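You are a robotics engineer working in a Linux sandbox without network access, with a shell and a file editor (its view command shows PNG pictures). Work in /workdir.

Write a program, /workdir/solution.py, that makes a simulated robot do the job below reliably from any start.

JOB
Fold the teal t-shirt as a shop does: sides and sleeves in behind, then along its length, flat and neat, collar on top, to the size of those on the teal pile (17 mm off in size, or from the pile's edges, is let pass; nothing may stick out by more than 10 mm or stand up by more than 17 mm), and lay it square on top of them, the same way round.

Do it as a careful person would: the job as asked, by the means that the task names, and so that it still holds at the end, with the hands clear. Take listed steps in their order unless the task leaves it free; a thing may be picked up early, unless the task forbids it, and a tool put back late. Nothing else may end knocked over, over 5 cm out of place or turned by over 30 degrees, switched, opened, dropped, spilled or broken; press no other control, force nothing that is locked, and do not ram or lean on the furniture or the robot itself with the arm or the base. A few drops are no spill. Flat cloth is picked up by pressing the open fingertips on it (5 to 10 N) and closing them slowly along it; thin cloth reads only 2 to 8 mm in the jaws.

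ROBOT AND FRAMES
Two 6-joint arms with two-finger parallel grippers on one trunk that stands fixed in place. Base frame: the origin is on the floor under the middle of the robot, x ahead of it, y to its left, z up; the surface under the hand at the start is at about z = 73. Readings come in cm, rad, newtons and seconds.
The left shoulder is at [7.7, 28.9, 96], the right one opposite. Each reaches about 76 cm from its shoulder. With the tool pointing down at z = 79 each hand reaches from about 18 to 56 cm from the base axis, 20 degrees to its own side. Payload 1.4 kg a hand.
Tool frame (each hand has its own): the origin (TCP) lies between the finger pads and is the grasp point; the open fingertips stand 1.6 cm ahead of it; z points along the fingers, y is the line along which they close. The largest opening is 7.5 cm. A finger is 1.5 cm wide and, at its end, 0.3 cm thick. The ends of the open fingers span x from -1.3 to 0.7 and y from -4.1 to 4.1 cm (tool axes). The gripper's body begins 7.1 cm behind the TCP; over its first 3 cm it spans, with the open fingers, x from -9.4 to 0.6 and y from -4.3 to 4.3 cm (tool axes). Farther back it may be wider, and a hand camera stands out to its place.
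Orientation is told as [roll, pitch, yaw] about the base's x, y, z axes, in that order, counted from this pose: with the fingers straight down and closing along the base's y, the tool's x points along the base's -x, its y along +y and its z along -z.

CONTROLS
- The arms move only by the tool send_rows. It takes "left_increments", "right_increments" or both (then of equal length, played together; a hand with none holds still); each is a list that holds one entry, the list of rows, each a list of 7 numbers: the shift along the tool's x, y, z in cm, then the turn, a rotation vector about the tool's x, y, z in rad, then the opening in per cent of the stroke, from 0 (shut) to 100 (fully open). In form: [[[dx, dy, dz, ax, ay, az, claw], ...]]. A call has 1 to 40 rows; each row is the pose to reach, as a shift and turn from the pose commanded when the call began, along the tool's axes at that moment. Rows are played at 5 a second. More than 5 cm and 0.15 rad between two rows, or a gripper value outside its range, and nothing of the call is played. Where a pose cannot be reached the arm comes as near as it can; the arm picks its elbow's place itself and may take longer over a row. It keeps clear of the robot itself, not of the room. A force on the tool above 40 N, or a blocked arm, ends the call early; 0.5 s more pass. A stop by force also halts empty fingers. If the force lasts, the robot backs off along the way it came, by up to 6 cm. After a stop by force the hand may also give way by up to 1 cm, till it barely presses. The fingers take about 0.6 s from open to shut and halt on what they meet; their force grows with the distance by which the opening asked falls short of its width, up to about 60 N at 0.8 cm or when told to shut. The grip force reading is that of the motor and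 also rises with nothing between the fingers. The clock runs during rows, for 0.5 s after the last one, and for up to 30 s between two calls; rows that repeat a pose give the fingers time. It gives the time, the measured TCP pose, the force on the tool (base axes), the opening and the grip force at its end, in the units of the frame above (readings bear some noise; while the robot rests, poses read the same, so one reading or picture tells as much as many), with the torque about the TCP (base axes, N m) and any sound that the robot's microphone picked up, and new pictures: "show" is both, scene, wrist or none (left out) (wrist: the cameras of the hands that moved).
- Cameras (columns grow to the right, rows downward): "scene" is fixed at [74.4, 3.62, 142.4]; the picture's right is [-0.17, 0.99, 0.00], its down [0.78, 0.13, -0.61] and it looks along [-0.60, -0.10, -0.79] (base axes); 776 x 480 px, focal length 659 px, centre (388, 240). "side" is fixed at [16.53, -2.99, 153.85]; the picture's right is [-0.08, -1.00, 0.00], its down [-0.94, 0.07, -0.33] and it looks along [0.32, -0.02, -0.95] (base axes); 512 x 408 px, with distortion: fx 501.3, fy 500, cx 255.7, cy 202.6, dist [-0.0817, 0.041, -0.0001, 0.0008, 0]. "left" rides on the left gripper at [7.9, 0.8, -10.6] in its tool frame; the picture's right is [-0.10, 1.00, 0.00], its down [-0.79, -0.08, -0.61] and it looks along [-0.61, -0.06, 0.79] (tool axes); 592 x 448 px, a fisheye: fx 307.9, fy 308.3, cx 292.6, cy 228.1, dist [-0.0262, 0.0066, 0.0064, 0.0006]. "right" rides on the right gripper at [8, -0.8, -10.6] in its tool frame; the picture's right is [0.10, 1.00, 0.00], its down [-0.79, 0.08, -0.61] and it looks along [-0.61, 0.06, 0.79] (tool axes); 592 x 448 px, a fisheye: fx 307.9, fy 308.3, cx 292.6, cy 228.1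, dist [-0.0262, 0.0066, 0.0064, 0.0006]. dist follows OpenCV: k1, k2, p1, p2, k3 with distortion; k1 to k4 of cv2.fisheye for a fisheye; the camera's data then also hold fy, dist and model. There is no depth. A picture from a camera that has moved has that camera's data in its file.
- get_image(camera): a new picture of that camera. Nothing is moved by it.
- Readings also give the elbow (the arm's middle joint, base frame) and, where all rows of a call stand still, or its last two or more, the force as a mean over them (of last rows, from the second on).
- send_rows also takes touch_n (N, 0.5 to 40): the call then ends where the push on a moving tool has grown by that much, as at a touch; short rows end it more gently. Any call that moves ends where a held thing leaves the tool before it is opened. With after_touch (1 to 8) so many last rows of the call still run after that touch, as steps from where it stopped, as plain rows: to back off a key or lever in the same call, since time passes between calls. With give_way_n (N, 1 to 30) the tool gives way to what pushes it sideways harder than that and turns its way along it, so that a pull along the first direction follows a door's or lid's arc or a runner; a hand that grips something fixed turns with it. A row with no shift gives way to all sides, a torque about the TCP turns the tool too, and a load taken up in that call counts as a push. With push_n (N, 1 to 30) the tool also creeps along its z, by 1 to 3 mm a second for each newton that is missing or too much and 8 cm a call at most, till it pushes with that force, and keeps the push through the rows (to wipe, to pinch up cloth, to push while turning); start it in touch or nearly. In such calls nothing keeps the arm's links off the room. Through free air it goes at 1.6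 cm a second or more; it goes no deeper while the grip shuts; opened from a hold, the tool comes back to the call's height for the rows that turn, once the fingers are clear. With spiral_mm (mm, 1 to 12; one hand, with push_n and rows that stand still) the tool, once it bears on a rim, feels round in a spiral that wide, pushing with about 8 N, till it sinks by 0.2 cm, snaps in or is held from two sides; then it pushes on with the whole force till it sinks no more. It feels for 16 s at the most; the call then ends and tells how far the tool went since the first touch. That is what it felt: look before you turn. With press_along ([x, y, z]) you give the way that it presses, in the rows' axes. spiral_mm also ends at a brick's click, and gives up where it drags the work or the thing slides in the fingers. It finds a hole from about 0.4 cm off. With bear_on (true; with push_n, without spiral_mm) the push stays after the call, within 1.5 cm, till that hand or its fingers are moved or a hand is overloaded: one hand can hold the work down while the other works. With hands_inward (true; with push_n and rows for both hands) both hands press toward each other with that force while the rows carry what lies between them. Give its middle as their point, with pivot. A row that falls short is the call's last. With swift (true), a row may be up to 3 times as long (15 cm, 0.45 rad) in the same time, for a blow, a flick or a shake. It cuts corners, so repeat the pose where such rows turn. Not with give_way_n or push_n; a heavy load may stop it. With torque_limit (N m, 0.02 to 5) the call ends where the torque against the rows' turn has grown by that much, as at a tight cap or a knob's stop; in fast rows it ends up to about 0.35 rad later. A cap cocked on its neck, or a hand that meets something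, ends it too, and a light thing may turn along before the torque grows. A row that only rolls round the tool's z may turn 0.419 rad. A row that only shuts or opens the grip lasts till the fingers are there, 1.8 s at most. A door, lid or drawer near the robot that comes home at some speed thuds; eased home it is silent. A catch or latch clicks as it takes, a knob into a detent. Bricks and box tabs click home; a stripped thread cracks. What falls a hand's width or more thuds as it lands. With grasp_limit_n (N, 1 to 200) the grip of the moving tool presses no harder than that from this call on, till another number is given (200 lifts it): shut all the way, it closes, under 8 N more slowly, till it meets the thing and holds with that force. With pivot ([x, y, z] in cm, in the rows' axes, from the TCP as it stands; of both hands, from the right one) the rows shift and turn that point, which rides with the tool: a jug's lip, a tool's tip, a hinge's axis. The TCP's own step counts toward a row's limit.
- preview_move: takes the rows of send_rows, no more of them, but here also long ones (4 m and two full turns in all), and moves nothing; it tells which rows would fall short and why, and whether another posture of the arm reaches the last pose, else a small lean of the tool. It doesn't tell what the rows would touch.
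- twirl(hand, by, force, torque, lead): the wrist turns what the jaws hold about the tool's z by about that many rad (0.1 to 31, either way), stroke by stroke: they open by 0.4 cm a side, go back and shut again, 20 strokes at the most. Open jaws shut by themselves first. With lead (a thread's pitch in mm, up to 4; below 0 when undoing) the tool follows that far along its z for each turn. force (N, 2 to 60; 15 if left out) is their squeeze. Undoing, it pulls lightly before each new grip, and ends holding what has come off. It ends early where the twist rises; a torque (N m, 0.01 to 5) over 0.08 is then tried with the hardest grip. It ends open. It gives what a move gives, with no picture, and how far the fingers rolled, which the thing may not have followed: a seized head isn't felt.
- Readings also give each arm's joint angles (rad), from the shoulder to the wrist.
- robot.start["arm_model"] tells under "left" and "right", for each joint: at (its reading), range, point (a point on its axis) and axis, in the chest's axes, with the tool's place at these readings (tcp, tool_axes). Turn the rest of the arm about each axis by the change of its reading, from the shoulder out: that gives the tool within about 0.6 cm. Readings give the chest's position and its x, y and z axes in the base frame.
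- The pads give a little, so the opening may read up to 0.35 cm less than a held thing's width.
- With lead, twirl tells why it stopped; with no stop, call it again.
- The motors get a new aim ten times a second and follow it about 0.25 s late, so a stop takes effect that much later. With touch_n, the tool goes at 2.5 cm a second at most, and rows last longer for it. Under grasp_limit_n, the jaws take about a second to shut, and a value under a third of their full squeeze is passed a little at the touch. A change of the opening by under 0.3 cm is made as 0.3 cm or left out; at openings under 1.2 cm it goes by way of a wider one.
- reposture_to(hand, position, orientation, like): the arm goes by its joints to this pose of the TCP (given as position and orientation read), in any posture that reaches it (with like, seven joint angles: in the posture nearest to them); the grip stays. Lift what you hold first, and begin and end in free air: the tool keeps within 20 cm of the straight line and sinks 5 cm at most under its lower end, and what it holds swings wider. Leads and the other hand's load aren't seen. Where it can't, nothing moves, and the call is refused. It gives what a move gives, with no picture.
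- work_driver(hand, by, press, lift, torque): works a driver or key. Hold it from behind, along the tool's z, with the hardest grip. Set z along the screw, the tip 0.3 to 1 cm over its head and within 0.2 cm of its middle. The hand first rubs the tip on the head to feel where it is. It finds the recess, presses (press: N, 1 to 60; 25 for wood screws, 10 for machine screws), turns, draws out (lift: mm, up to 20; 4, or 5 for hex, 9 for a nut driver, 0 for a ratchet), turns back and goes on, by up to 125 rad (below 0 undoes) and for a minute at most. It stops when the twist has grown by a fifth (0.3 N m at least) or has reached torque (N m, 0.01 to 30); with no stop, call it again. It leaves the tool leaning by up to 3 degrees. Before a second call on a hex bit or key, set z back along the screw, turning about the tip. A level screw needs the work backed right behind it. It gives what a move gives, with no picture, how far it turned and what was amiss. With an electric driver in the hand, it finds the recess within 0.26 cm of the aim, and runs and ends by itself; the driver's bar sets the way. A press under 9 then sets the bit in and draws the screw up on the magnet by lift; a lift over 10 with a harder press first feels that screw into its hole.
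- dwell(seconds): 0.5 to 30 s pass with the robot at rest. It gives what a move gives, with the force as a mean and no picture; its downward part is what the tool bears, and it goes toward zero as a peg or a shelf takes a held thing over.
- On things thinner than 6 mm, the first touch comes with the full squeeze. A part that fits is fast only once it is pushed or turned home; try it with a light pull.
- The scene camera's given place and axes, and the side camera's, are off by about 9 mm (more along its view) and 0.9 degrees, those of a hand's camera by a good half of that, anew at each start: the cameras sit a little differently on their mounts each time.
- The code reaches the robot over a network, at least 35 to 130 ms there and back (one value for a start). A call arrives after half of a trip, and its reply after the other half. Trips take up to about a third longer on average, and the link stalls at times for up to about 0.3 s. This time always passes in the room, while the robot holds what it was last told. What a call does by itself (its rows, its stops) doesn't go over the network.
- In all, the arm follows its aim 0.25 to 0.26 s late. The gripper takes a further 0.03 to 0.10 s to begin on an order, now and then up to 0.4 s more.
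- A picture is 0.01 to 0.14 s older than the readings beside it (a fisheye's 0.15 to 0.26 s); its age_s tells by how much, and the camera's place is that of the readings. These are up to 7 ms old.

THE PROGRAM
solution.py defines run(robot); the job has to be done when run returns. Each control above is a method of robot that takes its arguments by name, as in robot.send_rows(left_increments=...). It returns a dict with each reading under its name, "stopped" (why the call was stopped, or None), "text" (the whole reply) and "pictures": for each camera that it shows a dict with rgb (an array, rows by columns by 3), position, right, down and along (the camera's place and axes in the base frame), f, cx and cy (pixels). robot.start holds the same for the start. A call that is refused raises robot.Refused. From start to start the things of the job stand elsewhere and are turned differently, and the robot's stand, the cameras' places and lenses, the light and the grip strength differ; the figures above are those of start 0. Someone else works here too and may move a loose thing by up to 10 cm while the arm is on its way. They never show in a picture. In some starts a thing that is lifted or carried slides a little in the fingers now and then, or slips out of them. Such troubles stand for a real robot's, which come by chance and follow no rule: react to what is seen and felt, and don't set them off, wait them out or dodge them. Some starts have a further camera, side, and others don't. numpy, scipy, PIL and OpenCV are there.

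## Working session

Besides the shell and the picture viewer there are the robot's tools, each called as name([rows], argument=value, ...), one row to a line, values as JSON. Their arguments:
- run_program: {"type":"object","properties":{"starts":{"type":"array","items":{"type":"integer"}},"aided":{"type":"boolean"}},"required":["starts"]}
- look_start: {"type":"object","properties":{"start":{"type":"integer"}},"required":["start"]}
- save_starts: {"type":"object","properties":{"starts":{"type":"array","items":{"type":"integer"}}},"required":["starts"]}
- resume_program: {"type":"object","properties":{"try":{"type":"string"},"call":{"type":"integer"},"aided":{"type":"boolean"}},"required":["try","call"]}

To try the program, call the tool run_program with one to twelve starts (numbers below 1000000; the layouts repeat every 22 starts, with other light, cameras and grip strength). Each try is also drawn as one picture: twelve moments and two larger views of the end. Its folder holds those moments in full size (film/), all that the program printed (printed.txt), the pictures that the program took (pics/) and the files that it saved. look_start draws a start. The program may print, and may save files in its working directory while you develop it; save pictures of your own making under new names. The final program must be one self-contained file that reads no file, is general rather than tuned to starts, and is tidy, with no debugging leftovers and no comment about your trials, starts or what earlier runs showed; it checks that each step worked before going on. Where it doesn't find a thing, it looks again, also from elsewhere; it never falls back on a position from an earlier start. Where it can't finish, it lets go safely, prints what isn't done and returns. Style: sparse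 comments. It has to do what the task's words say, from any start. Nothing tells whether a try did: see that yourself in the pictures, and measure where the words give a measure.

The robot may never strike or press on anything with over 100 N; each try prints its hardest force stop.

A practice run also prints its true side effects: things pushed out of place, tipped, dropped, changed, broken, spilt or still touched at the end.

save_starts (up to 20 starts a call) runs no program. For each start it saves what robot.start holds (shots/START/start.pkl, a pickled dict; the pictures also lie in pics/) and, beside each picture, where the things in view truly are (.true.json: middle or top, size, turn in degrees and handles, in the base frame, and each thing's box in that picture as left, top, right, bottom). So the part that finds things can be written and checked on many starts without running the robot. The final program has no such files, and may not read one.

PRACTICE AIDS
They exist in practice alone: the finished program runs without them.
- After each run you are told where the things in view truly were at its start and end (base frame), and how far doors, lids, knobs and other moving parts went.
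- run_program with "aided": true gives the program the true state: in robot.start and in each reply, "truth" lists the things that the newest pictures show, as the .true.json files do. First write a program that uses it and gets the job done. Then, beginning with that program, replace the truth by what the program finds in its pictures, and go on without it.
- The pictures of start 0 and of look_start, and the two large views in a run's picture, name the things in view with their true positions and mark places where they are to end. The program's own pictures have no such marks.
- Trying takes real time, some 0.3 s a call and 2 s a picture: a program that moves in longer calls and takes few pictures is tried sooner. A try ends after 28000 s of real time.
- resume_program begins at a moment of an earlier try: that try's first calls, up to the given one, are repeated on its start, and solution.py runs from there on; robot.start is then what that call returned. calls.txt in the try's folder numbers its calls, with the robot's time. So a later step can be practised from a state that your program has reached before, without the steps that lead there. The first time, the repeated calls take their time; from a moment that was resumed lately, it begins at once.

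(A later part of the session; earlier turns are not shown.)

View /workdir/dev/m.png

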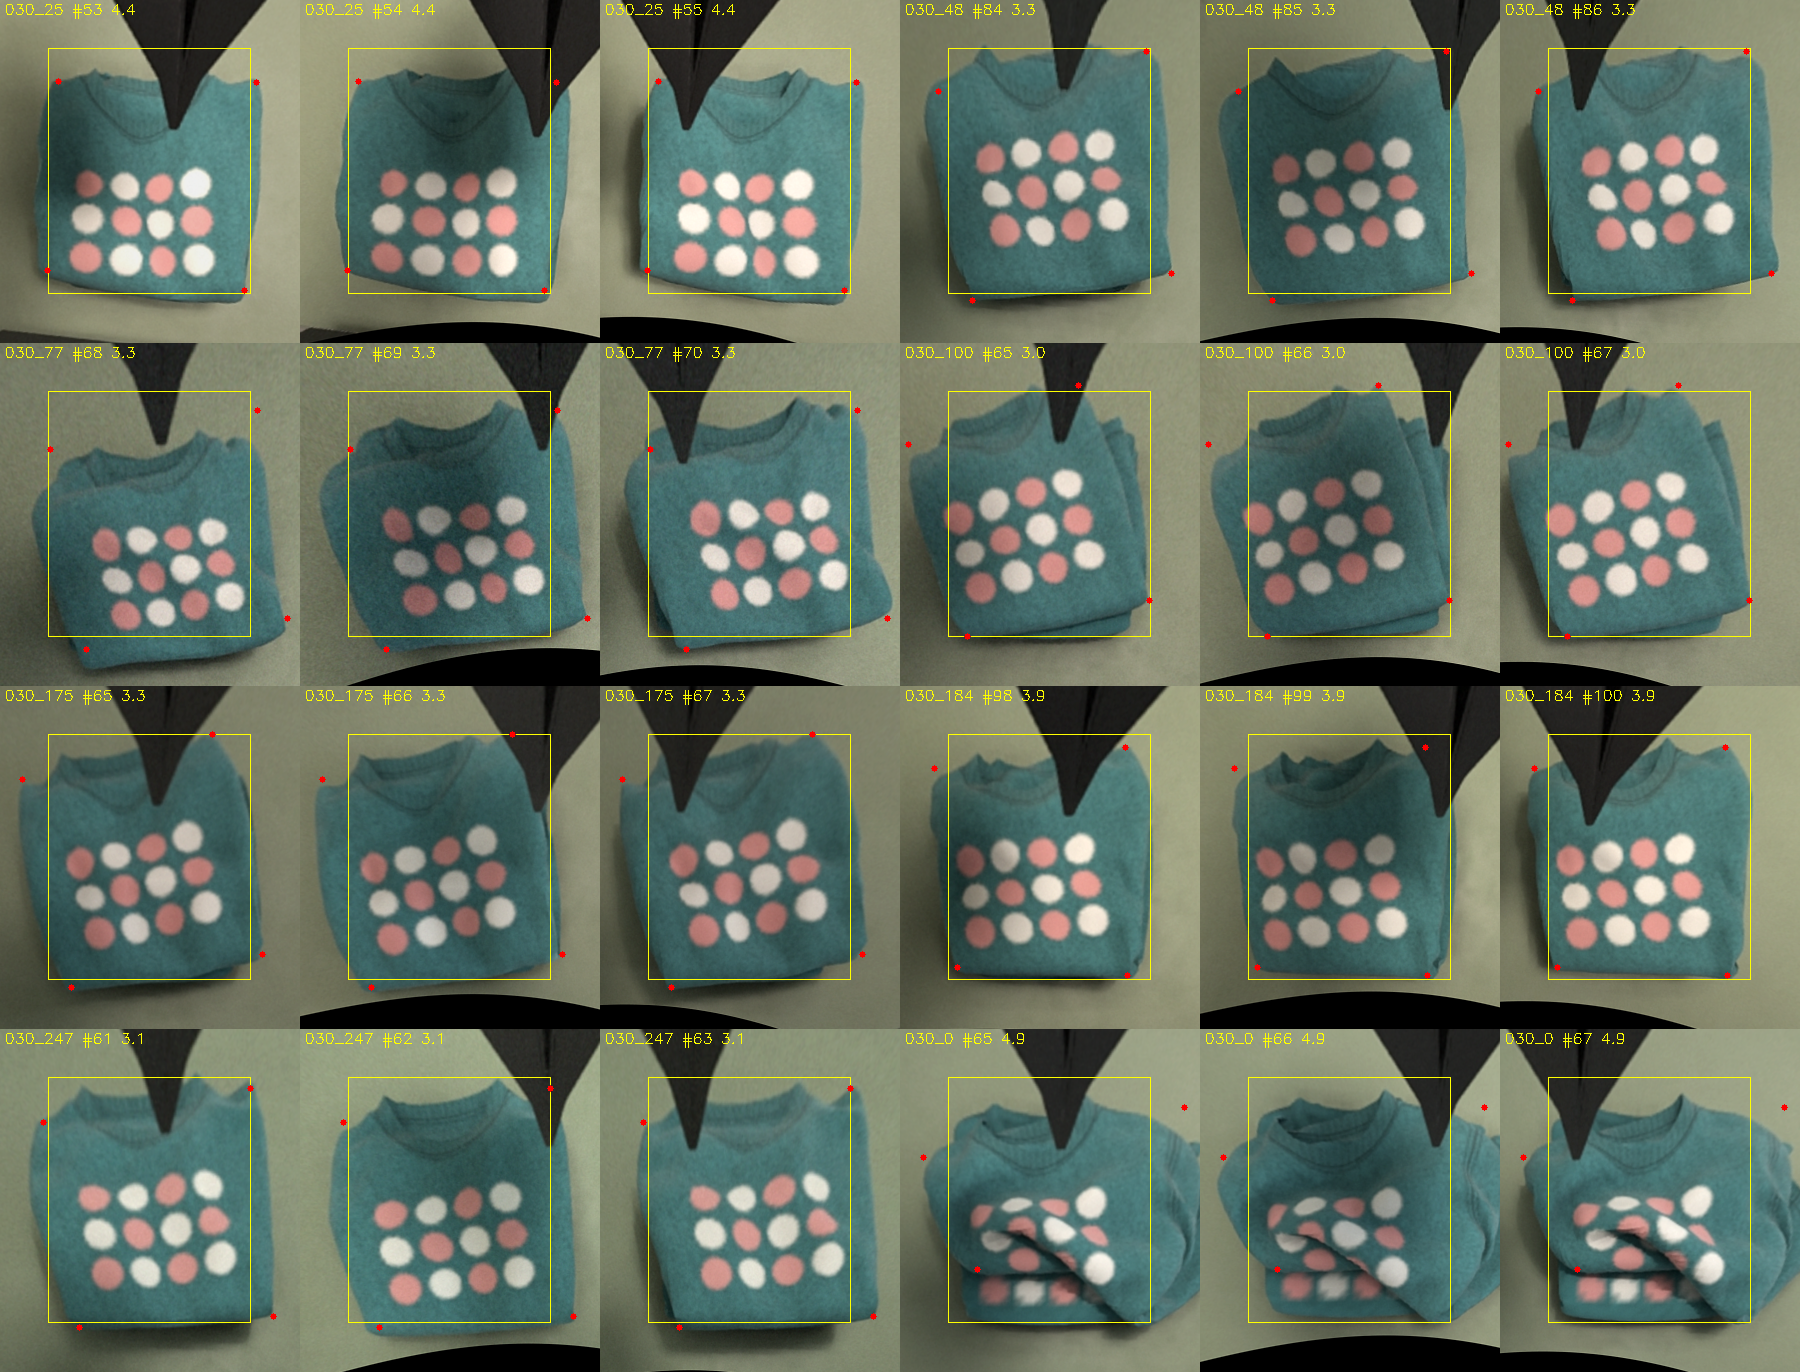

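```bash
cd /workdir; cat mk.sh; wc src/*; cat src/a_head.py
```

```text
#!/bin/bash
cd /workdir/src; cat a_head.py b_vision.py c_job.py dbg.py "$@" > ../solution.py
  315  1842 13856 src/a_head.py
  329  2126 16524 src/b_vision.py
  382  2589 20051 src/c_job.py
   70   481  4319 src/dbg.py
   10    63   433 src/x1.py
    9    58   450 src/x2.py
   25   329  2068 src/x3.py
   27   187  1388 src/x4.py
  125  1483  9127 src/x5.py
   35   347  2329 src/x6.py
   33   368  2473 src/x7.py
   23   189  1509 src/x8.py
  118  1610  9196 src/xb.py
 1501 11672 83723 total
"""Fold the teal t-shirt as a shop does and lay it on the teal pile. Lengths in cm, forces in N."""
import re
from collections import namedtuple

import cv2
import numpy as np
from scipy.interpolate import PchipInterpolator
from scipy.ndimage import binary_dilation, map_coordinates
from scipy.optimize import least_squares, nnls

rad = np.radians
HANDS = ('left', 'right')
SIGN = {'left': 1, 'right': -1}
OTHER = {'left': 'right', 'right': 'left'}
UP = np.array([0., 0., 1.])
TABLE = 73.0

DOWN = np.diag([-1., 1., -1.])
TIP = np.array([0.35, 0., 1.6])
STROKE = 7.5
HELD = 0.12
JOINTS = [0, 1, 3, 4, 5, 6]
FRICTION = rad([0.4, 1.5, 1.0, 1.15, 0.6, 0.9])
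SAG = rad([0., -0.25, 0., 0., 0., 0.])
STIFFNESS = np.array([8000., 8000., 8000., 1000., 1000., 1000.])

# The shirt's own axes: u from the middle of the hem to the collar, v to the left.
NECK, MIDDLE, GYRATION = 43.4, 21.5, 15.5
HALF_WIDTH, HALF_LENGTH, PILE_HEIGHT = 9.45, 11.45, 4.2
CREASE, CENTRE, PACKET_HEIGHT = 22.1, 33.55, 2.4
# Half outlines; each corner is u, v, how far each of these may be off, and the radius of the edge.
COLLAR = [(43.65, 6.9, .2, .2, .25), (45., 5.3, .2, .2, .25), (43.75, 2.8, .2, .2, .25), (NECK, 0., .2, .2, .25)]
OPEN = [(0., 0., .25, .1, .25), (0., 8.3, .25, .1, .25), (0., 16.65, .25, .5, .25), (8.8, 16.65, .1, .4, .25),
        (17.6, 16.65, .1, .3, .25), (26.4, 16.62, .2, .2, .25), (24.55, 20.3, .4, .4, .25),
        (34.15, 26.1, .4, .4, .25), (37.6, 20.3, .3, .2, .25), (40., 15.9, .2, .2, .25),
        (41.1, 13.4, .2, .2, .25)] + COLLAR
SHOULDER = [(32., HALF_WIDTH, .1, 1., .9), (42.5, HALF_WIDTH, .6, 1., .6)] + COLLAR
TUCKED = [(0., 0., .4, .1, .3), (0., HALF_WIDTH, .7, 1., .7), (10.5, HALF_WIDTH, .1, 1., .9),
          (21., HALF_WIDTH, .1, 1., .9)] + SHOULDER
DOUBLED = [(CREASE, 0., 1.5, .1, 1.8), (CREASE, HALF_WIDTH, 1.5, 1., 1.5)] + SHOULDER
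STAGES = {'flat': (OPEN, OPEN), 'half': (TUCKED, OPEN), 'strip': (TUCKED, TUCKED), 'packet': (DOUBLED, DOUBLED)}
# The print on a folded shirt, from the middle of that shirt.
DOTS = np.array([(u, v) for u in (-0.9, -4.3, -7.8) for v in (5.3, 1.85, -1.6, -5.15)])
DOT_DEPTHS = np.tile([0.35, 0.8, 0.85, 0.55], 3)
DOT_RADIUS = 1.4


class Setback(Exception):
    """A step did not work; the hands have to come clear and look again."""


class Impasse(Exception):
    """The job cannot be finished."""


def mat(v):
    return cv2.Rodrigues(np.asarray(v, float))[0]


def vec(R):
    return cv2.Rodrigues(np.ascontiguousarray(R))[0].ravel()


def unit(v):
    return np.asarray(v, float) / np.linalg.norm(v)


def level(v):
    return unit(np.asarray(v) * [1, 1, 0])


def blend(A, B, k):
    return A @ mat(vec(A.T @ B) * np.clip(k, 0, 1))


def tool(yaw=0., lean=(0., 0.)):
    """Fingers down, turned by yaw, with the wrist tipped toward the level vector lean (rad)."""
    return mat([-lean[1], lean[0], 0]) @ mat(yaw * UP) @ DOWN


def clearance(R, gap):
    """How far the lowest corner of the fingertips lies under the point between them."""
    return -min((R @ [x, y, 0])[2] for x in (-0.5, 1.0) for y in (-gap / 2 - 0.1, gap / 2 + 0.1))


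def curve(way, count):
    """Even steps along a smooth curve; the first two columns of way measure its length."""
    way = np.array(way, float)
    s = np.r_[0, np.cumsum(np.linalg.norm(np.diff(way[:, :2], axis=0), axis=1))]
    return PchipInterpolator(s, way)(np.linspace(0, s[-1], count + 1)[1:])


class Frame:
    """Level axes u and v; calling it gives a point in the base frame."""

    def __init__(self, origin, yaw):
        self.o, self.yaw = np.array(origin, float), yaw
        self.u = np.array([np.cos(yaw), np.sin(yaw), 0.])
        self.v = np.cross(UP, self.u)

    def __call__(self, u, v, z=0.):
        return self.o + np.multiply.outer(u, self.u) + np.multiply.outer(v, self.v) + np.multiply.outer(z, UP)

    def local(self, points):
        return (points - self.o) @ np.c_[self.u, self.v]

    def at(self, u, v, z=0., turn=0.):
        return Frame(self(u, v, z), self.yaw + turn)

    def tool(self, ahead=0., left=0., turn=0.):
        return tool(self.yaw + rad(turn), rad(ahead) * self.u + rad(left) * self.v)

    def rolled(self, ahead, left):
        return mat(-rad(left) * self.u) @ self.tool(ahead)

    def slid(self, twist):
        yaw = self.yaw + twist[2] / GYRATION
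        middle = self(MIDDLE, 0) + mat((self.yaw + yaw) / 2 * UP) @ [twist[0], twist[1], 0]
        return Frame(Frame(middle, yaw)(-MIDDLE, 0), yaw)

    def twist_to(self, other):
        shift = (other(MIDDLE, 0) - self(MIDDLE, 0)) @ mat((self.yaw + other.yaw) / 2 * UP)
        return np.r_[shift[:2], GYRATION * (other.yaw - self.yaw)]


Step = namedtuple('Step', 'tip R gap push', defaults=(None, None, None, 0.))


class Arm:
    """An arm's kinematics and camera, with what is known of the errors of its readings."""

    def __init__(self, hand, start):
        model, chest = start['arm_model'][hand], np.array(start['chest position'])
        self.at = np.array(model['at'])[JOINTS]
        self.low, self.high = np.array(model['range'])[JOINTS].T
        self.points = np.array(model['point'])[JOINTS] + chest
        self.axes = np.array([unit(a) for a in np.array(model['axis'])[JOINTS]])
        self.R0 = mat(vec(np.array(model['tool_axes']).T @ DOWN)) @ DOWN
        self.tip0 = np.array(model['tcp']) + chest + self.R0 @ TIP
        self.q, self.aim, self.gap = self.at.copy(), self.at.copy(), start[hand + '_width']
        self.shift, self.twist = np.zeros(3), np.zeros(6)
        self.lag, self.load = np.zeros(6), np.zeros(6)
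        self.goal = Step(*self.pose(), self.gap)
        picture = start['pictures'][hand]
        self.lens = self.R0.T @ (picture['position'] - self.tip0)
        self.lens_axes = self.R0.T @ np.c_[picture['right'], picture['down'], picture['along']]
        self.align_camera(picture)

    def chain(self, q):
        R, t, points, axes = np.eye(3), np.zeros(3), [], []
        for point, axis, angle in zip(self.points, self.axes, q - self.at):
            points.append(R @ point + t)
            axes.append(R @ axis)
            turn = mat(axis * angle)
            t, R = t + R @ (point - turn @ point), R @ turn
        return R @ self.tip0 + t, R @ self.R0, np.array(points), np.array(axes)

    def pose(self):
        return self.chain(self.q)[0] + self.shift, self.chain(self.q + self.twist)[1]

    def solve(self, tip, R, q):
        """The joint angles nearest to a pose, and what is left of the error."""
        low, high = self.low + 0.04, self.high - 0.04
        low[2] = 0.4
        for _ in range(60):
            now, _, points, axes = self.chain(q)
            J = np.vstack([np.cross(axes, now - points).T, 3 * axes.T])
            error = np.r_[tip - now - self.shift, 3 * vec(R @ self.chain(q + self.twist)[1].T)]
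            step = J.T @ np.linalg.solve(J @ J.T + 0.3 * np.eye(6), error)
            stuck = ((q <= low) & (step < 0)) | ((q >= high) & (step > 0))
            if stuck.any():
                J = J * ~stuck
                step = J.T @ np.linalg.solve(J @ J.T + 0.3 * np.eye(6), error)
            if np.abs(step).max() < 1e-4:
                break
            q = np.clip(q + step * min(1, 0.3 / np.abs(step).max()), low, high)
        return q, np.linalg.norm(error)

    def outward(self, tip):
        return level(tip - self.points[0])

    def reaches(self, tip, R, spare):
        return self.solve(tip + spare * self.outward(tip), R, self.at)[1] < 0.01

    def least(self, tip, posture, least=0, most=45, spare=1.5):
        """The first angle from least to most for whose posture the arm reaches tip."""
        return next((t for t in range(least, most, 3) if self.reaches(tip, posture(t), spare)), most)

    def leaning(self, tip, posture, *limits, **spare):
        return posture(self.least(tip, posture, *limits, **spare))

    def align_camera(self, picture):
        """Correct the camera's place on the hand by where it sees the open fingertips."""
        tips = np.array([[0.35, y, 0] for y in (-self.gap / 2 - 0.17, self.gap / 2 + 0.17)])

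        def expected(d):
            return pixels(picture, (tips - self.lens - d[:3]) @ mat(d[3:]) @ self.lens_axes)

        seen = [fingertip(picture['rgb'], near, side) for near, side in zip(expected(np.zeros(6)), (1, -1))]
        if all(s is not None for s in seen):
            d = least_squares(lambda d: np.r_[(expected(d) - seen).ravel() / 0.7, d[:3] / 0.3, d[3:] / 0.005],
                              np.zeros(6)).x
            self.lens, self.lens_axes = self.lens + d[:3], mat(d[3:]) @ self.lens_axes

    def adopt(self, view):
        """Take over the hand's pose as a fit has found it; the height stays as the joints read it."""
        tip = self.chain(view.q)[0]
        ray = view.R @ view.lens
        k = (tip[2] - view.tip[2]) * ray[2] / (ray[2] ** 2 + 25)
        twist = np.zeros(6)
        for _ in range(4):
            _, R, _, axes = self.chain(view.q + twist)
            twist[3:] += np.linalg.solve(axes[3:].T, vec(view.R @ R.T))
        self.errors = (view.tip + k * ray - tip) * [1, 1, 0], twist, view.lens * (1 - k)

    @property
    def errors(self):
        return self.shift, self.twist, self.lens

    @errors.setter
    def errors(self, errors):
        self.shift, self.twist, self.lens = errors
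        self.goal = Step(*self.pose(), self.goal.gap)

    def line(self, way, stride=3., turn=0.11):
        """Even steps from the present goal through the steps of way, whose empty fields stay as they are."""
        last, path = self.goal, []
        for step in way:
            step = Step(*(old if new is None else new for old, new in zip(last, step)))
            move, spin = step.tip - last.tip, vec(last.R.T @ step.R)
            count = int(max(1, np.ceil(max(np.linalg.norm(move) / stride, np.linalg.norm(spin) / turn,
                                           abs(step.gap - last.gap) / 1.875, (step.push - last.push) / 1.8))))
            path += [Step(last.tip + k * move, last.R @ mat(k * spin), last.gap + k * (step.gap - last.gap),
                          last.push + k * (step.push - last.push)) for k in np.arange(1, count + 1) / count]
            last = step
        return path

    def rows(self, path):
        """Rows for send_rows that lead the soft joints by their friction, their sag and the push asked for."""
        tip0, R0 = self.chain(self.aim)[:2]
        if self.goal.push > 0:
            q = self.solve(self.goal.tip, self.goal.R, self.q)[0]
        else:
            q = self.q
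            self.lag = np.clip(self.aim - q - SAG - self.load, -1.3 * FRICTION, 1.3 * FRICTION)
        rows = []
        for step in path:
            before, q = q, self.solve(step.tip, step.R, q)[0]
            way = np.sign(q - before)
            lag = way * np.maximum(FRICTION, self.lag * way)
            self.lag = self.lag + (lag - self.lag) * (1 - np.exp(-np.abs(q - before) / rad(0.25)))
            tip, _, points, axes = self.chain(q)
            self.load = -step.push * np.cross(axes, tip - points)[:, 2] / STIFFNESS
            self.aim = np.clip(q + SAG + self.lag + self.load, self.low + 0.01, self.high - 0.01)
            tip, R = self.chain(self.aim)[:2]
            opening = np.clip(100 * step.gap / STROKE, 0, 100)
            rows.append(np.r_[R0.T @ (tip - R @ TIP - tip0 + R0 @ TIP), vec(R0.T @ R), opening])
        self.goal = path[-1]
        return np.array(rows)

    def halt(self):
        self.aim, self.load = self.q.copy(), np.zeros(6)
        self.goal = Step(*self.pose(), self.goal.gap)


def is_swift(rows):
    rows = np.vstack([np.zeros(7), rows])
    return any(np.linalg.norm(b[:3] - a[:3]) > 4.95 or np.linalg.norm(vec(mat(a[3:6]).T @ mat(b[3:6]))) > 0.148
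               for a, b in zip(rows, rows[1:]))


class Hands:
    def __init__(self, robot):
        self.robot = robot
        self.arms = {h: Arm(h, robot.start) for h in HANDS}

    def __getitem__(self, hand):
        return self.arms[hand]

    def send(self, paths, options):
        rows = {h: self[h].rows(path) for h, path in paths.items()}
        if any(is_swift(r) for r in rows.values()):
            options = dict(options, swift=True)
        reply = self.robot.send_rows(**{h + '_increments': [r.tolist()] for h, r in rows.items()}, **options)
        for h, arm in self.arms.items():
            arm.q, arm.gap = np.array(reply[h + '_joint angles'])[JOINTS], reply[h + '_width']
        return reply

    def play(self, paths, look=False, holding=(), **options):
        """Play the hands' paths together; with look, return what their cameras see at the end."""
        count = max(map(len, paths.values()))
        paths = {h: path + path[-1:] * (count - len(path)) for h, path in paths.items()}
        done = 0
        while done < count:
            if look and count - done <= 40:
                options['show'] = 'wrist'
            reply = self.send({h: path[done:done + 40] for h, path in paths.items()}, options)
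            stop = reply['stopped'] or ('out of reach' in reply['text'] and 'a pose was out of reach')
            if stop:
                for h in paths:
                    self[h].halt()
                if 'left the tool' not in stop:
                    raise Setback(stop)
            if any(self[h].gap < HELD for h in holding):
                raise Setback('the cloth is not in the fingers')
            row = re.search(r'row (\d+)', stop) if stop else None
            done += 40 if not stop else max(1, int(row.group(1)) - 1) if row else 1
        if look:
            return [View(reply['pictures'][h], self[h]) for h in paths]

    def go(self, ways, stride=3., turn=0.11, rest=0, **options):
        paths = {h: self[h].line(way, stride, turn) for h, way in ways.items()}
        return self.play({h: path + path[-1:] * rest for h, path in paths.items()}, **options)
```

```bash
cd /workdir; cat src/b_vision.py
```

```text
def pixels(picture, points):
    """Where points given in a fisheye camera's own axes lie in its picture."""
    x, y, z = np.moveaxis(points, -1, 0)
    r = np.hypot(x, y) + 1e-9
    angle = np.minimum(np.arctan2(r, z), 1.5)
    scale = angle * np.polyval(np.r_[picture['dist'][3::-1], 1], angle ** 2) / r
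    return np.stack([picture['cx'] + picture['f'] * x * scale, picture['cy'] + picture['fy'] * y * scale], -1)


def peak(score):
    """Column, row and height of the highest inner point of an array, between the cells."""
    row, col = np.add(np.unravel_index(score[1:-1, 1:-1].argmax(), np.subtract(score.shape, 2)), 1)

    def between(a, b, c):
        return np.clip((a - c) / (2 * (a - 2 * b + c) - 1e-9), -1, 1)

    return (col + between(*score[row, col - 1:col + 2]), row + between(*score[row - 1:row + 2, col]),
            score[row, col])


def fingertip(rgb, near, side, reach=26):
    corners = np.array([(-2, 1.5), (0, 0), (2.5, 0.5), (6.5, 16), (8, 50), (-33, 50), (-26, 38)])
    wedge = np.zeros((256, 240), np.uint8)
    cv2.fillPoly(wedge, [((corners * [side, 1] + [30.5, 14.5]) * 4 - 0.5).round().astype(np.int32)], 255)
    wedge = cv2.resize(wedge, (60, 64), interpolation=cv2.INTER_AREA).astype(np.float32)
    wedge = cv2.GaussianBlur(wedge, (0, 0), 0.8)[4:44, 8:52]
    x, y = near.round().astype(int)
    dark = -np.log(rgb[y - 10 - reach:y + 30 + reach, x - 22 - reach:x + 22 + reach, 1].astype(np.float32) + 8)
    col, row, score = peak(cv2.matchTemplate(dark, wedge, cv2.TM_CCOEFF_NORMED))
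    return np.array([x + col - reach, y + row - reach]) if score > 0.7 else None


class View:
    """A hand camera's picture, sorted by colour, with the pose of the hand that took it."""

    def __init__(self, picture, arm):
        self.picture, self.arm, self.q = picture, arm, arm.q.copy()
        self.tip, self.R = arm.pose()
        self.lens, self.moved, self.agreement = arm.lens, np.zeros(6), 0.
        red, green, blue = np.moveaxis(cv2.GaussianBlur(picture['rgb'].astype(np.float32), (0, 0), 0.8) + 3, -1, 0)
        tint, cool = np.log(green / red), np.log(blue / green)
        top = ground((20, 76), (-46, 66), TABLE, 0.7)
        t, c, g = (self.on(image, top) for image in (tint, cool, green))
        top = (t - c > 0.1) & (c < -0.06) & (c > -0.45) & (t > -0.2) & (t < 0.25) & (g > 35)
        t, c, g = (np.median(x[top]) for x in (t, c, g)) if top.any() else (0.05, -0.2, 120)
        self.tint, cool, self.red = tint - t, cool - c, np.log(red)
        self.teal = (self.tint > 0.19) & (cool > 0.03) & (green > 18)
        self.table = (np.abs(self.tint) < 0.1) & (np.abs(cool) < 0.085) & (green > 22)
        self.lit = self.table & (green > 0.4 * g)
        self.print = (self.tint < 0.19) & (cool > 0.06) & (red > 0.4 * g)

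    @property
    def eye(self):
        return self.tip + self.R @ self.lens

    def project(self, points):
        return pixels(self.picture, (points - self.eye) @ self.R @ self.arm.lens_axes)

    def sample(self, image, at, order=1):
        return map_coordinates(image.astype(np.float32), [at[..., 1], at[..., 0]], order=order, cval=0)

    def on(self, image, points):
        return self.sample(image, self.project(points))

    def move(self, step):
        self.tip, self.R, self.moved = self.tip + step[:3], mat(step[3:]) @ self.R, self.moved + step


class Shape:
    """Corners in a frame, each free to give a little, and the points between them that a camera can see."""

    def __init__(self, frame, nominal, give, mix):
        self.frame, self.nominal, self.give, self.mix = frame, nominal, give, mix
        self.offset = np.zeros_like(nominal)

    @property
    def corners(self):
        return self.nominal + self.offset

    def move(self, step):
        self.frame = Frame(self.frame.o + [step[0], step[1], 0], self.frame.yaw + step[2])
        self.offset = self.offset + step[3:].reshape(2, -1).T

    def fit(self, views, reaches, doubt=(0.4, 1.5)):
        """Adjust the shape and the hands' poses (in doubt by so many cm and degrees) to what the views show."""
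        size = 3 + self.offset.size
        spread = np.r_[10., 10., 0.3, self.give.T.ravel(), np.tile(np.repeat([doubt[0], rad(doubt[1])], 3), len(views))]
        for reach in reaches:
            matches = [self.match(view, reach) for view in views]
            for _ in range(3):
                normal = np.diag(spread ** -2.)
                pull = np.concatenate([np.zeros(3), self.offset.T.ravel()] + [v.moved for v in views]) / spread ** 2
                for i, (view, (index, seen, across)) in enumerate(zip(views, matches)):
                    points = self.points(view)[index]
                    miss, *nudged = (((view.project(points + d) - seen) * across).sum(1)
                                     for d in np.vstack([np.zeros(3), 0.01 * np.eye(3)]))
                    slope = (np.stack(nudged, 1) - miss[:, None]) / 0.01
                    J = np.zeros((len(index), len(spread)))
                    J[:, :size] = np.c_[slope[:, :2], np.cross(points - self.frame.o, slope)[:, 2],
                                        (slope @ self.frame.u)[:, None] * self.mix[index],
                                        (slope @ self.frame.v)[:, None] * self.mix[index]]
                    J[:, size + 6 * i:size + 6 * i + 6] = -np.c_[slope, np.cross(points - view.tip, slope)]
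                    weight = 1 / ((reach / 6 + 0.3) ** 2 + 0.06 ** 2 * (slope ** 2).sum(1) + miss ** 2)
                    normal += J.T @ (weight[:, None] * J)
                    pull += J.T @ (weight * miss)
                step = -np.linalg.solve(normal, pull)
                self.move(step[:size])
                for view, part in zip(views, step[size:].reshape(-1, 6)):
                    view.move(part)
        for view in views:
            view.agreement = self.agreement(view)
        return self


class Outline(Shape):
    """The shirt's outline at one of the STAGES."""

    def __init__(self, stage, frame):
        left, right = STAGES[stage]
        table = np.array(left + [(u, -v, *rest) for u, v, *rest in right[-2:0:-1]])
        self.stage, count, mix, self.side = stage, len(table), [], []
        for i in range(count):
            parts = max(1, round(np.linalg.norm(table[(i + 1) % count, :2] - table[i, :2])))
            for k in (np.arange(parts) + 0.5) / parts:
                mix.append((1 - k) * np.eye(count)[i] + k * np.eye(count)[(i + 1) % count])
                self.side.append(i)
        super().__init__(frame, table[:, :2], table[:, 2:4], np.array(mix))
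        self.radius = (self.mix @ table[:, 4])[:, None]
        self.used = np.ones(len(mix), bool)

    def normals(self):
        along = (np.roll(self.corners, -1, 0) - self.corners)[self.side]
        along /= np.linalg.norm(along, axis=1)[:, None]
        return np.outer(along[:, 0], self.frame.v) - np.outer(along[:, 1], self.frame.u)

    def points(self, view):
        """Where the lines of sight graze the rounded edge."""
        out = self.normals()
        core = self.frame(*(self.mix @ self.corners).T) + self.radius * (UP - out)
        across, down = ((core - view.eye) * out).sum(1)[:, None], (core - view.eye)[:, 2:]
        return core + self.radius * (across * UP - down * out) / np.hypot(across, down)

    def across(self, view):
        points, out = self.points(view), self.normals()
        at = view.project(points)
        along = view.project(points + 0.1 * np.cross(out, UP)) - at
        across = np.c_[along[:, 1], -along[:, 0]] / (np.linalg.norm(along, axis=1)[:, None] + 1e-9)
        return at, across * np.sign(((view.project(points + 0.1 * out) - at) * across).sum(1))[:, None]

    def match(self, view, reach):
        """The nearest steps from teal to table, across the outline."""
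        at, across = self.across(view)
        s = np.arange(-reach - 4., reach + 5.)
        line = at[:, None] + s[None, :, None] * across[:, None]
        tint, teal, table = view.sample(view.tint, line), *(view.sample(m, line, 0) > 0 for m in (view.teal, view.table))
        edge = teal[:, 1:-7] & teal[:, 2:-6] & teal[:, 4:-4] & ~teal[:, 5:-3] & table[:, 7:-1] & table[:, 8:]
        index = np.flatnonzero(edge.any(1) & self.used)
        k = np.where(edge[index], np.abs(s[4:-4]), np.inf).argmin(1) + 4
        near = tint[index[:, None], k[:, None] + np.arange(-3, 5)]
        inside, outside = near[:, :2].mean(1)[:, None], near[:, 6:].mean(1)[:, None]
        offset = s[k] - 1.5 + np.clip((near[:, 2:6] - outside) / (inside - outside + 1e-6), 0, 1).sum(1)
        return index, at[index] + offset[:, None] * across[index], across[index]

    def agreement(self, view):
        """The share of the outline in sight that lies on an edge."""
        at, across = self.across(view)
        clear = self.used.copy()
        for s in (-12, -6, 6, 12):
            clear &= view.sample(view.teal | view.lit, at + s * across, 0) > 0
        return clear[self.match(view, 6)[0]].sum() / (clear.sum() + 3)

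    def edge(self, u, sign):
        """How far to one side the outline lies at u, below the sleeves."""
        corners = self.corners[(self.nominal[:, 1] * sign > 9) & (self.nominal[:, 1] * sign < 17)]
        corners = corners[corners[:, 0].argsort()]
        return sign * np.interp(u, *corners.T)

    def axis(self, near, far):
        """The frame midway between the sides, from u = near to far."""
        u = np.linspace(near, far, 7)
        slope, v = np.polyfit(u, (self.edge(u, 1) - self.edge(u, -1)) / 2, 1)
        return Frame(self.frame(0, v), self.frame.yaw + np.arctan(slope))

    def middle(self):
        """The frame at the middle of the folded shirt."""
        axis = self.axis(CREASE, 42)
        return axis.at((self.end(axis, 0) + axis.local(self.neck())[0] + CENTRE + HALF_LENGTH - NECK) / 2, 0)

    def end(self, frame, v):
        """Where the near end lies along a frame, at v."""
        corners = frame.local(self.frame(*self.corners[self.nominal[:, 0] == self.nominal[0, 0]].T))
        corners = corners[corners[:, 1].argsort()]
        return np.interp(v, corners[:, 1], corners[:, 0])

    def neck(self):
        return self.frame(*self.offset[self.nominal[:, 0] >= NECK].mean(0) + [NECK, 0])

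    def near(self, u, v):
        """How far the outline has given next to a point."""
        return (self.mix @ self.offset)[np.linalg.norm(self.mix @ self.nominal - [u, v], axis=1).argmin()]


class Print(Shape):
    """The dots on a folded shirt."""

    def __init__(self, frame, give=0.03):
        super().__init__(frame, DOTS, np.full(DOTS.shape, give), np.eye(len(DOTS)))

    def points(self, view):
        return self.frame(*self.corners.T, -DOT_DEPTHS)

    def match(self, view, reach, cell=0.1):
        half = round(1.25 * DOT_RADIUS / cell)
        r = np.hypot(*np.mgrid[-half:half + 1, -half:half + 1]) * cell
        disc = cv2.GaussianBlur((r < DOT_RADIUS).astype(np.float32), (0, 0), 1.5)
        span = half + round(min(1.6, 0.4 + reach / 10) / cell)
        v, u = np.meshgrid(*[np.arange(-span, span + 1) * cell] * 2)
        index, seen = [], []
        for i, dot in enumerate(self.points(view)):
            patch = Frame(dot, self.frame.yaw)
            at = view.project(patch(u, v))
            col, row, score = peak(cv2.matchTemplate(view.sample(view.red, at), disc, cv2.TM_CCOEFF_NORMED))
            around = np.s_[round(row):round(row) + 2 * half + 1, round(col):round(col) + 2 * half + 1]
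            if score > 0.7 and view.sample(view.teal | view.print, at[around]).mean() > 0.85:
                index += [i, i]
                seen += [view.project(patch((row + half - span) * cell, (col + half - span) * cell))] * 2
        return np.array(index, int), np.reshape(seen, (-1, 2)), np.tile(np.eye(2), (len(index) // 2, 1))

    def agreement(self, view):
        return len(self.match(view, 2)[0]) / DOTS.size


def polygon(corners, yaw, half, cell):
    """A mask with x down and y across whose middle cell is the origin of the corners."""
    mask = np.zeros((2 * half + 1, 2 * half + 1), np.uint8)
    at = Frame(np.zeros(3), yaw)(*np.transpose(corners))[:, 1::-1] / cell + half
    cv2.fillPoly(mask, [(at * 16).round().astype(np.int32)], 255, cv2.LINE_AA, 4)
    return mask.astype(np.float32) / 255


def ground(xs, ys, z, cell):
    x, y = np.meshgrid(np.arange(*xs, cell), np.arange(*ys, cell), indexing='ij')
    return np.dstack([x, y, np.full(x.shape, z)])


def cloth_map(views, grid, pile):
    """1 where the views show teal and -1 where they show the table, and the print; the pile is left out."""
    teal, table, dots = (sum(v.on(getattr(v, name), grid) for v in views) for name in ('teal', 'lit', 'print'))
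    apart = (np.abs(pile.local(grid)) > [HALF_LENGTH + 3, HALF_WIDTH + 3]).any(-1)
    return (teal - table) / np.maximum(teal + table, 1) * apart, dots / len(views) * apart


def box(near, far, half):
    return np.array([(near, half), (far, half), (far, -half), (near, -half)])


def search(grid, yaws, layers):
    """The best score and frame; layers(yaw) gives pairs of a map over the grid and a mask to lay on it."""
    found = []
    for yaw in yaws:
        score = sum(cv2.filter2D(image.astype(np.float32), -1, mask, borderType=cv2.BORDER_CONSTANT)
                    for image, mask in layers(yaw))
        at = np.unravel_index(score.argmax(), score.shape)
        found.append((score[at], Frame(grid[at], yaw)))
    return max(found, key=lambda pair: pair[0])


def find_shirt(views, pile, stages=STAGES):
    """The stage and place that cover most teal and least table; the print tells a folded shirt's way round."""
    grid = ground((5, 95), (-55, 70), TABLE + 1, 1.)
    cloth, dots = cloth_map(views, grid, pile)
    best, shirt = 200, None
    for stage in stages:
        folded = stage == 'packet'
        middle = CENTRE if folded else MIDDLE
        corners = Outline(stage, None).nominal - [middle, 0]

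        def layers(yaw):
            yield cloth, polygon(corners, yaw, 31, 1.)
            if folded:
                yield dots, polygon(box(-10, 1, 7), yaw, 15, 1.) - polygon(box(1, 12, 7), yaw, 15, 1.)

        score, frame = search(grid, rad(np.arange(-180, 180, 4) if folded else np.arange(-48, 49, 3)), layers)
        if score > best:
            best, shirt = score, Outline(stage, frame.at(-middle, 0, -1))
    return shirt


def misfit(shirt, views, pile):
    """The area of cloth outside the outline and of bare table inside it."""
    local = ground((-12, 58), (-35, 35), 0., 0.5)
    cloth, _ = cloth_map(views, shirt.frame(local[..., 0], local[..., 1], 0.5), pile)
    inside = polygon(shirt.corners - [23, 0], 0., 70, 0.5)[:-1, :-1] > 0.5
    outside, inside = (~binary_dilation(m, iterations=4) for m in (inside, ~inside))
    return 0.25 * ((cloth[outside] > 0.9).sum() + (cloth[inside] < -0.9).sum())


def find_pile(view, centre, radius):
    """The middle of the pile's top, if its print is seen near centre."""
    cell, span = 0.5, np.array([-1, 1]) * (radius + 12)
    grid = ground(centre[0] + span, centre[1] + span, TABLE + PILE_HEIGHT - DOT_DEPTHS.mean(), cell)
    teal, table, dots = (view.on(m, grid) for m in (view.teal, view.table, view.print))
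    ring = DOT_RADIUS * np.array([(np.cos(a), np.sin(a)) for a in np.arange(12) * np.pi / 6])

    def layers(yaw):
        spots = sum(polygon(dot + ring, yaw, 30, cell) for dot in DOTS)
        plain = polygon(box(1 - HALF_LENGTH, HALF_LENGTH - 1, HALF_WIDTH - 1), yaw, 30, cell) - spots
        return (dots - teal, spots / spots.sum()), (teal - table - dots, plain / plain.sum())

    score, frame = search(grid, rad(np.arange(-60, 61, 3)), layers)
    return frame.at(0, 0, DOT_DEPTHS.mean()) if score > 1 else None


def chest(view, frame, margin=0.):
    """The colours on the printed part of the folded shirt, seen from straight above."""
    local = ground((-9.5 - margin, 3 + margin), (-7.5 - margin, 7.5 + margin), 0., 0.25)
    return view.on(np.clip(view.tint, -0.4, 0.4), frame(local[..., 0], local[..., 1], PACKET_HEIGHT))


def find_again(pattern, view, near, margin=10.):
    """The frame of the folded shirt whose chest looked like pattern, and how well it matches."""
    found = []
    for turn in rad(np.arange(-45, 46)):
        frame = near.at(0, 0, 0, turn)
        col, row, score = peak(cv2.matchTemplate(chest(view, frame, margin), pattern, cv2.TM_CCOEFF_NORMED))
        found.append((score, frame.at(0.25 * row - margin, 0.25 * col - margin)))
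    return max(found, key=lambda pair: pair[0])
```

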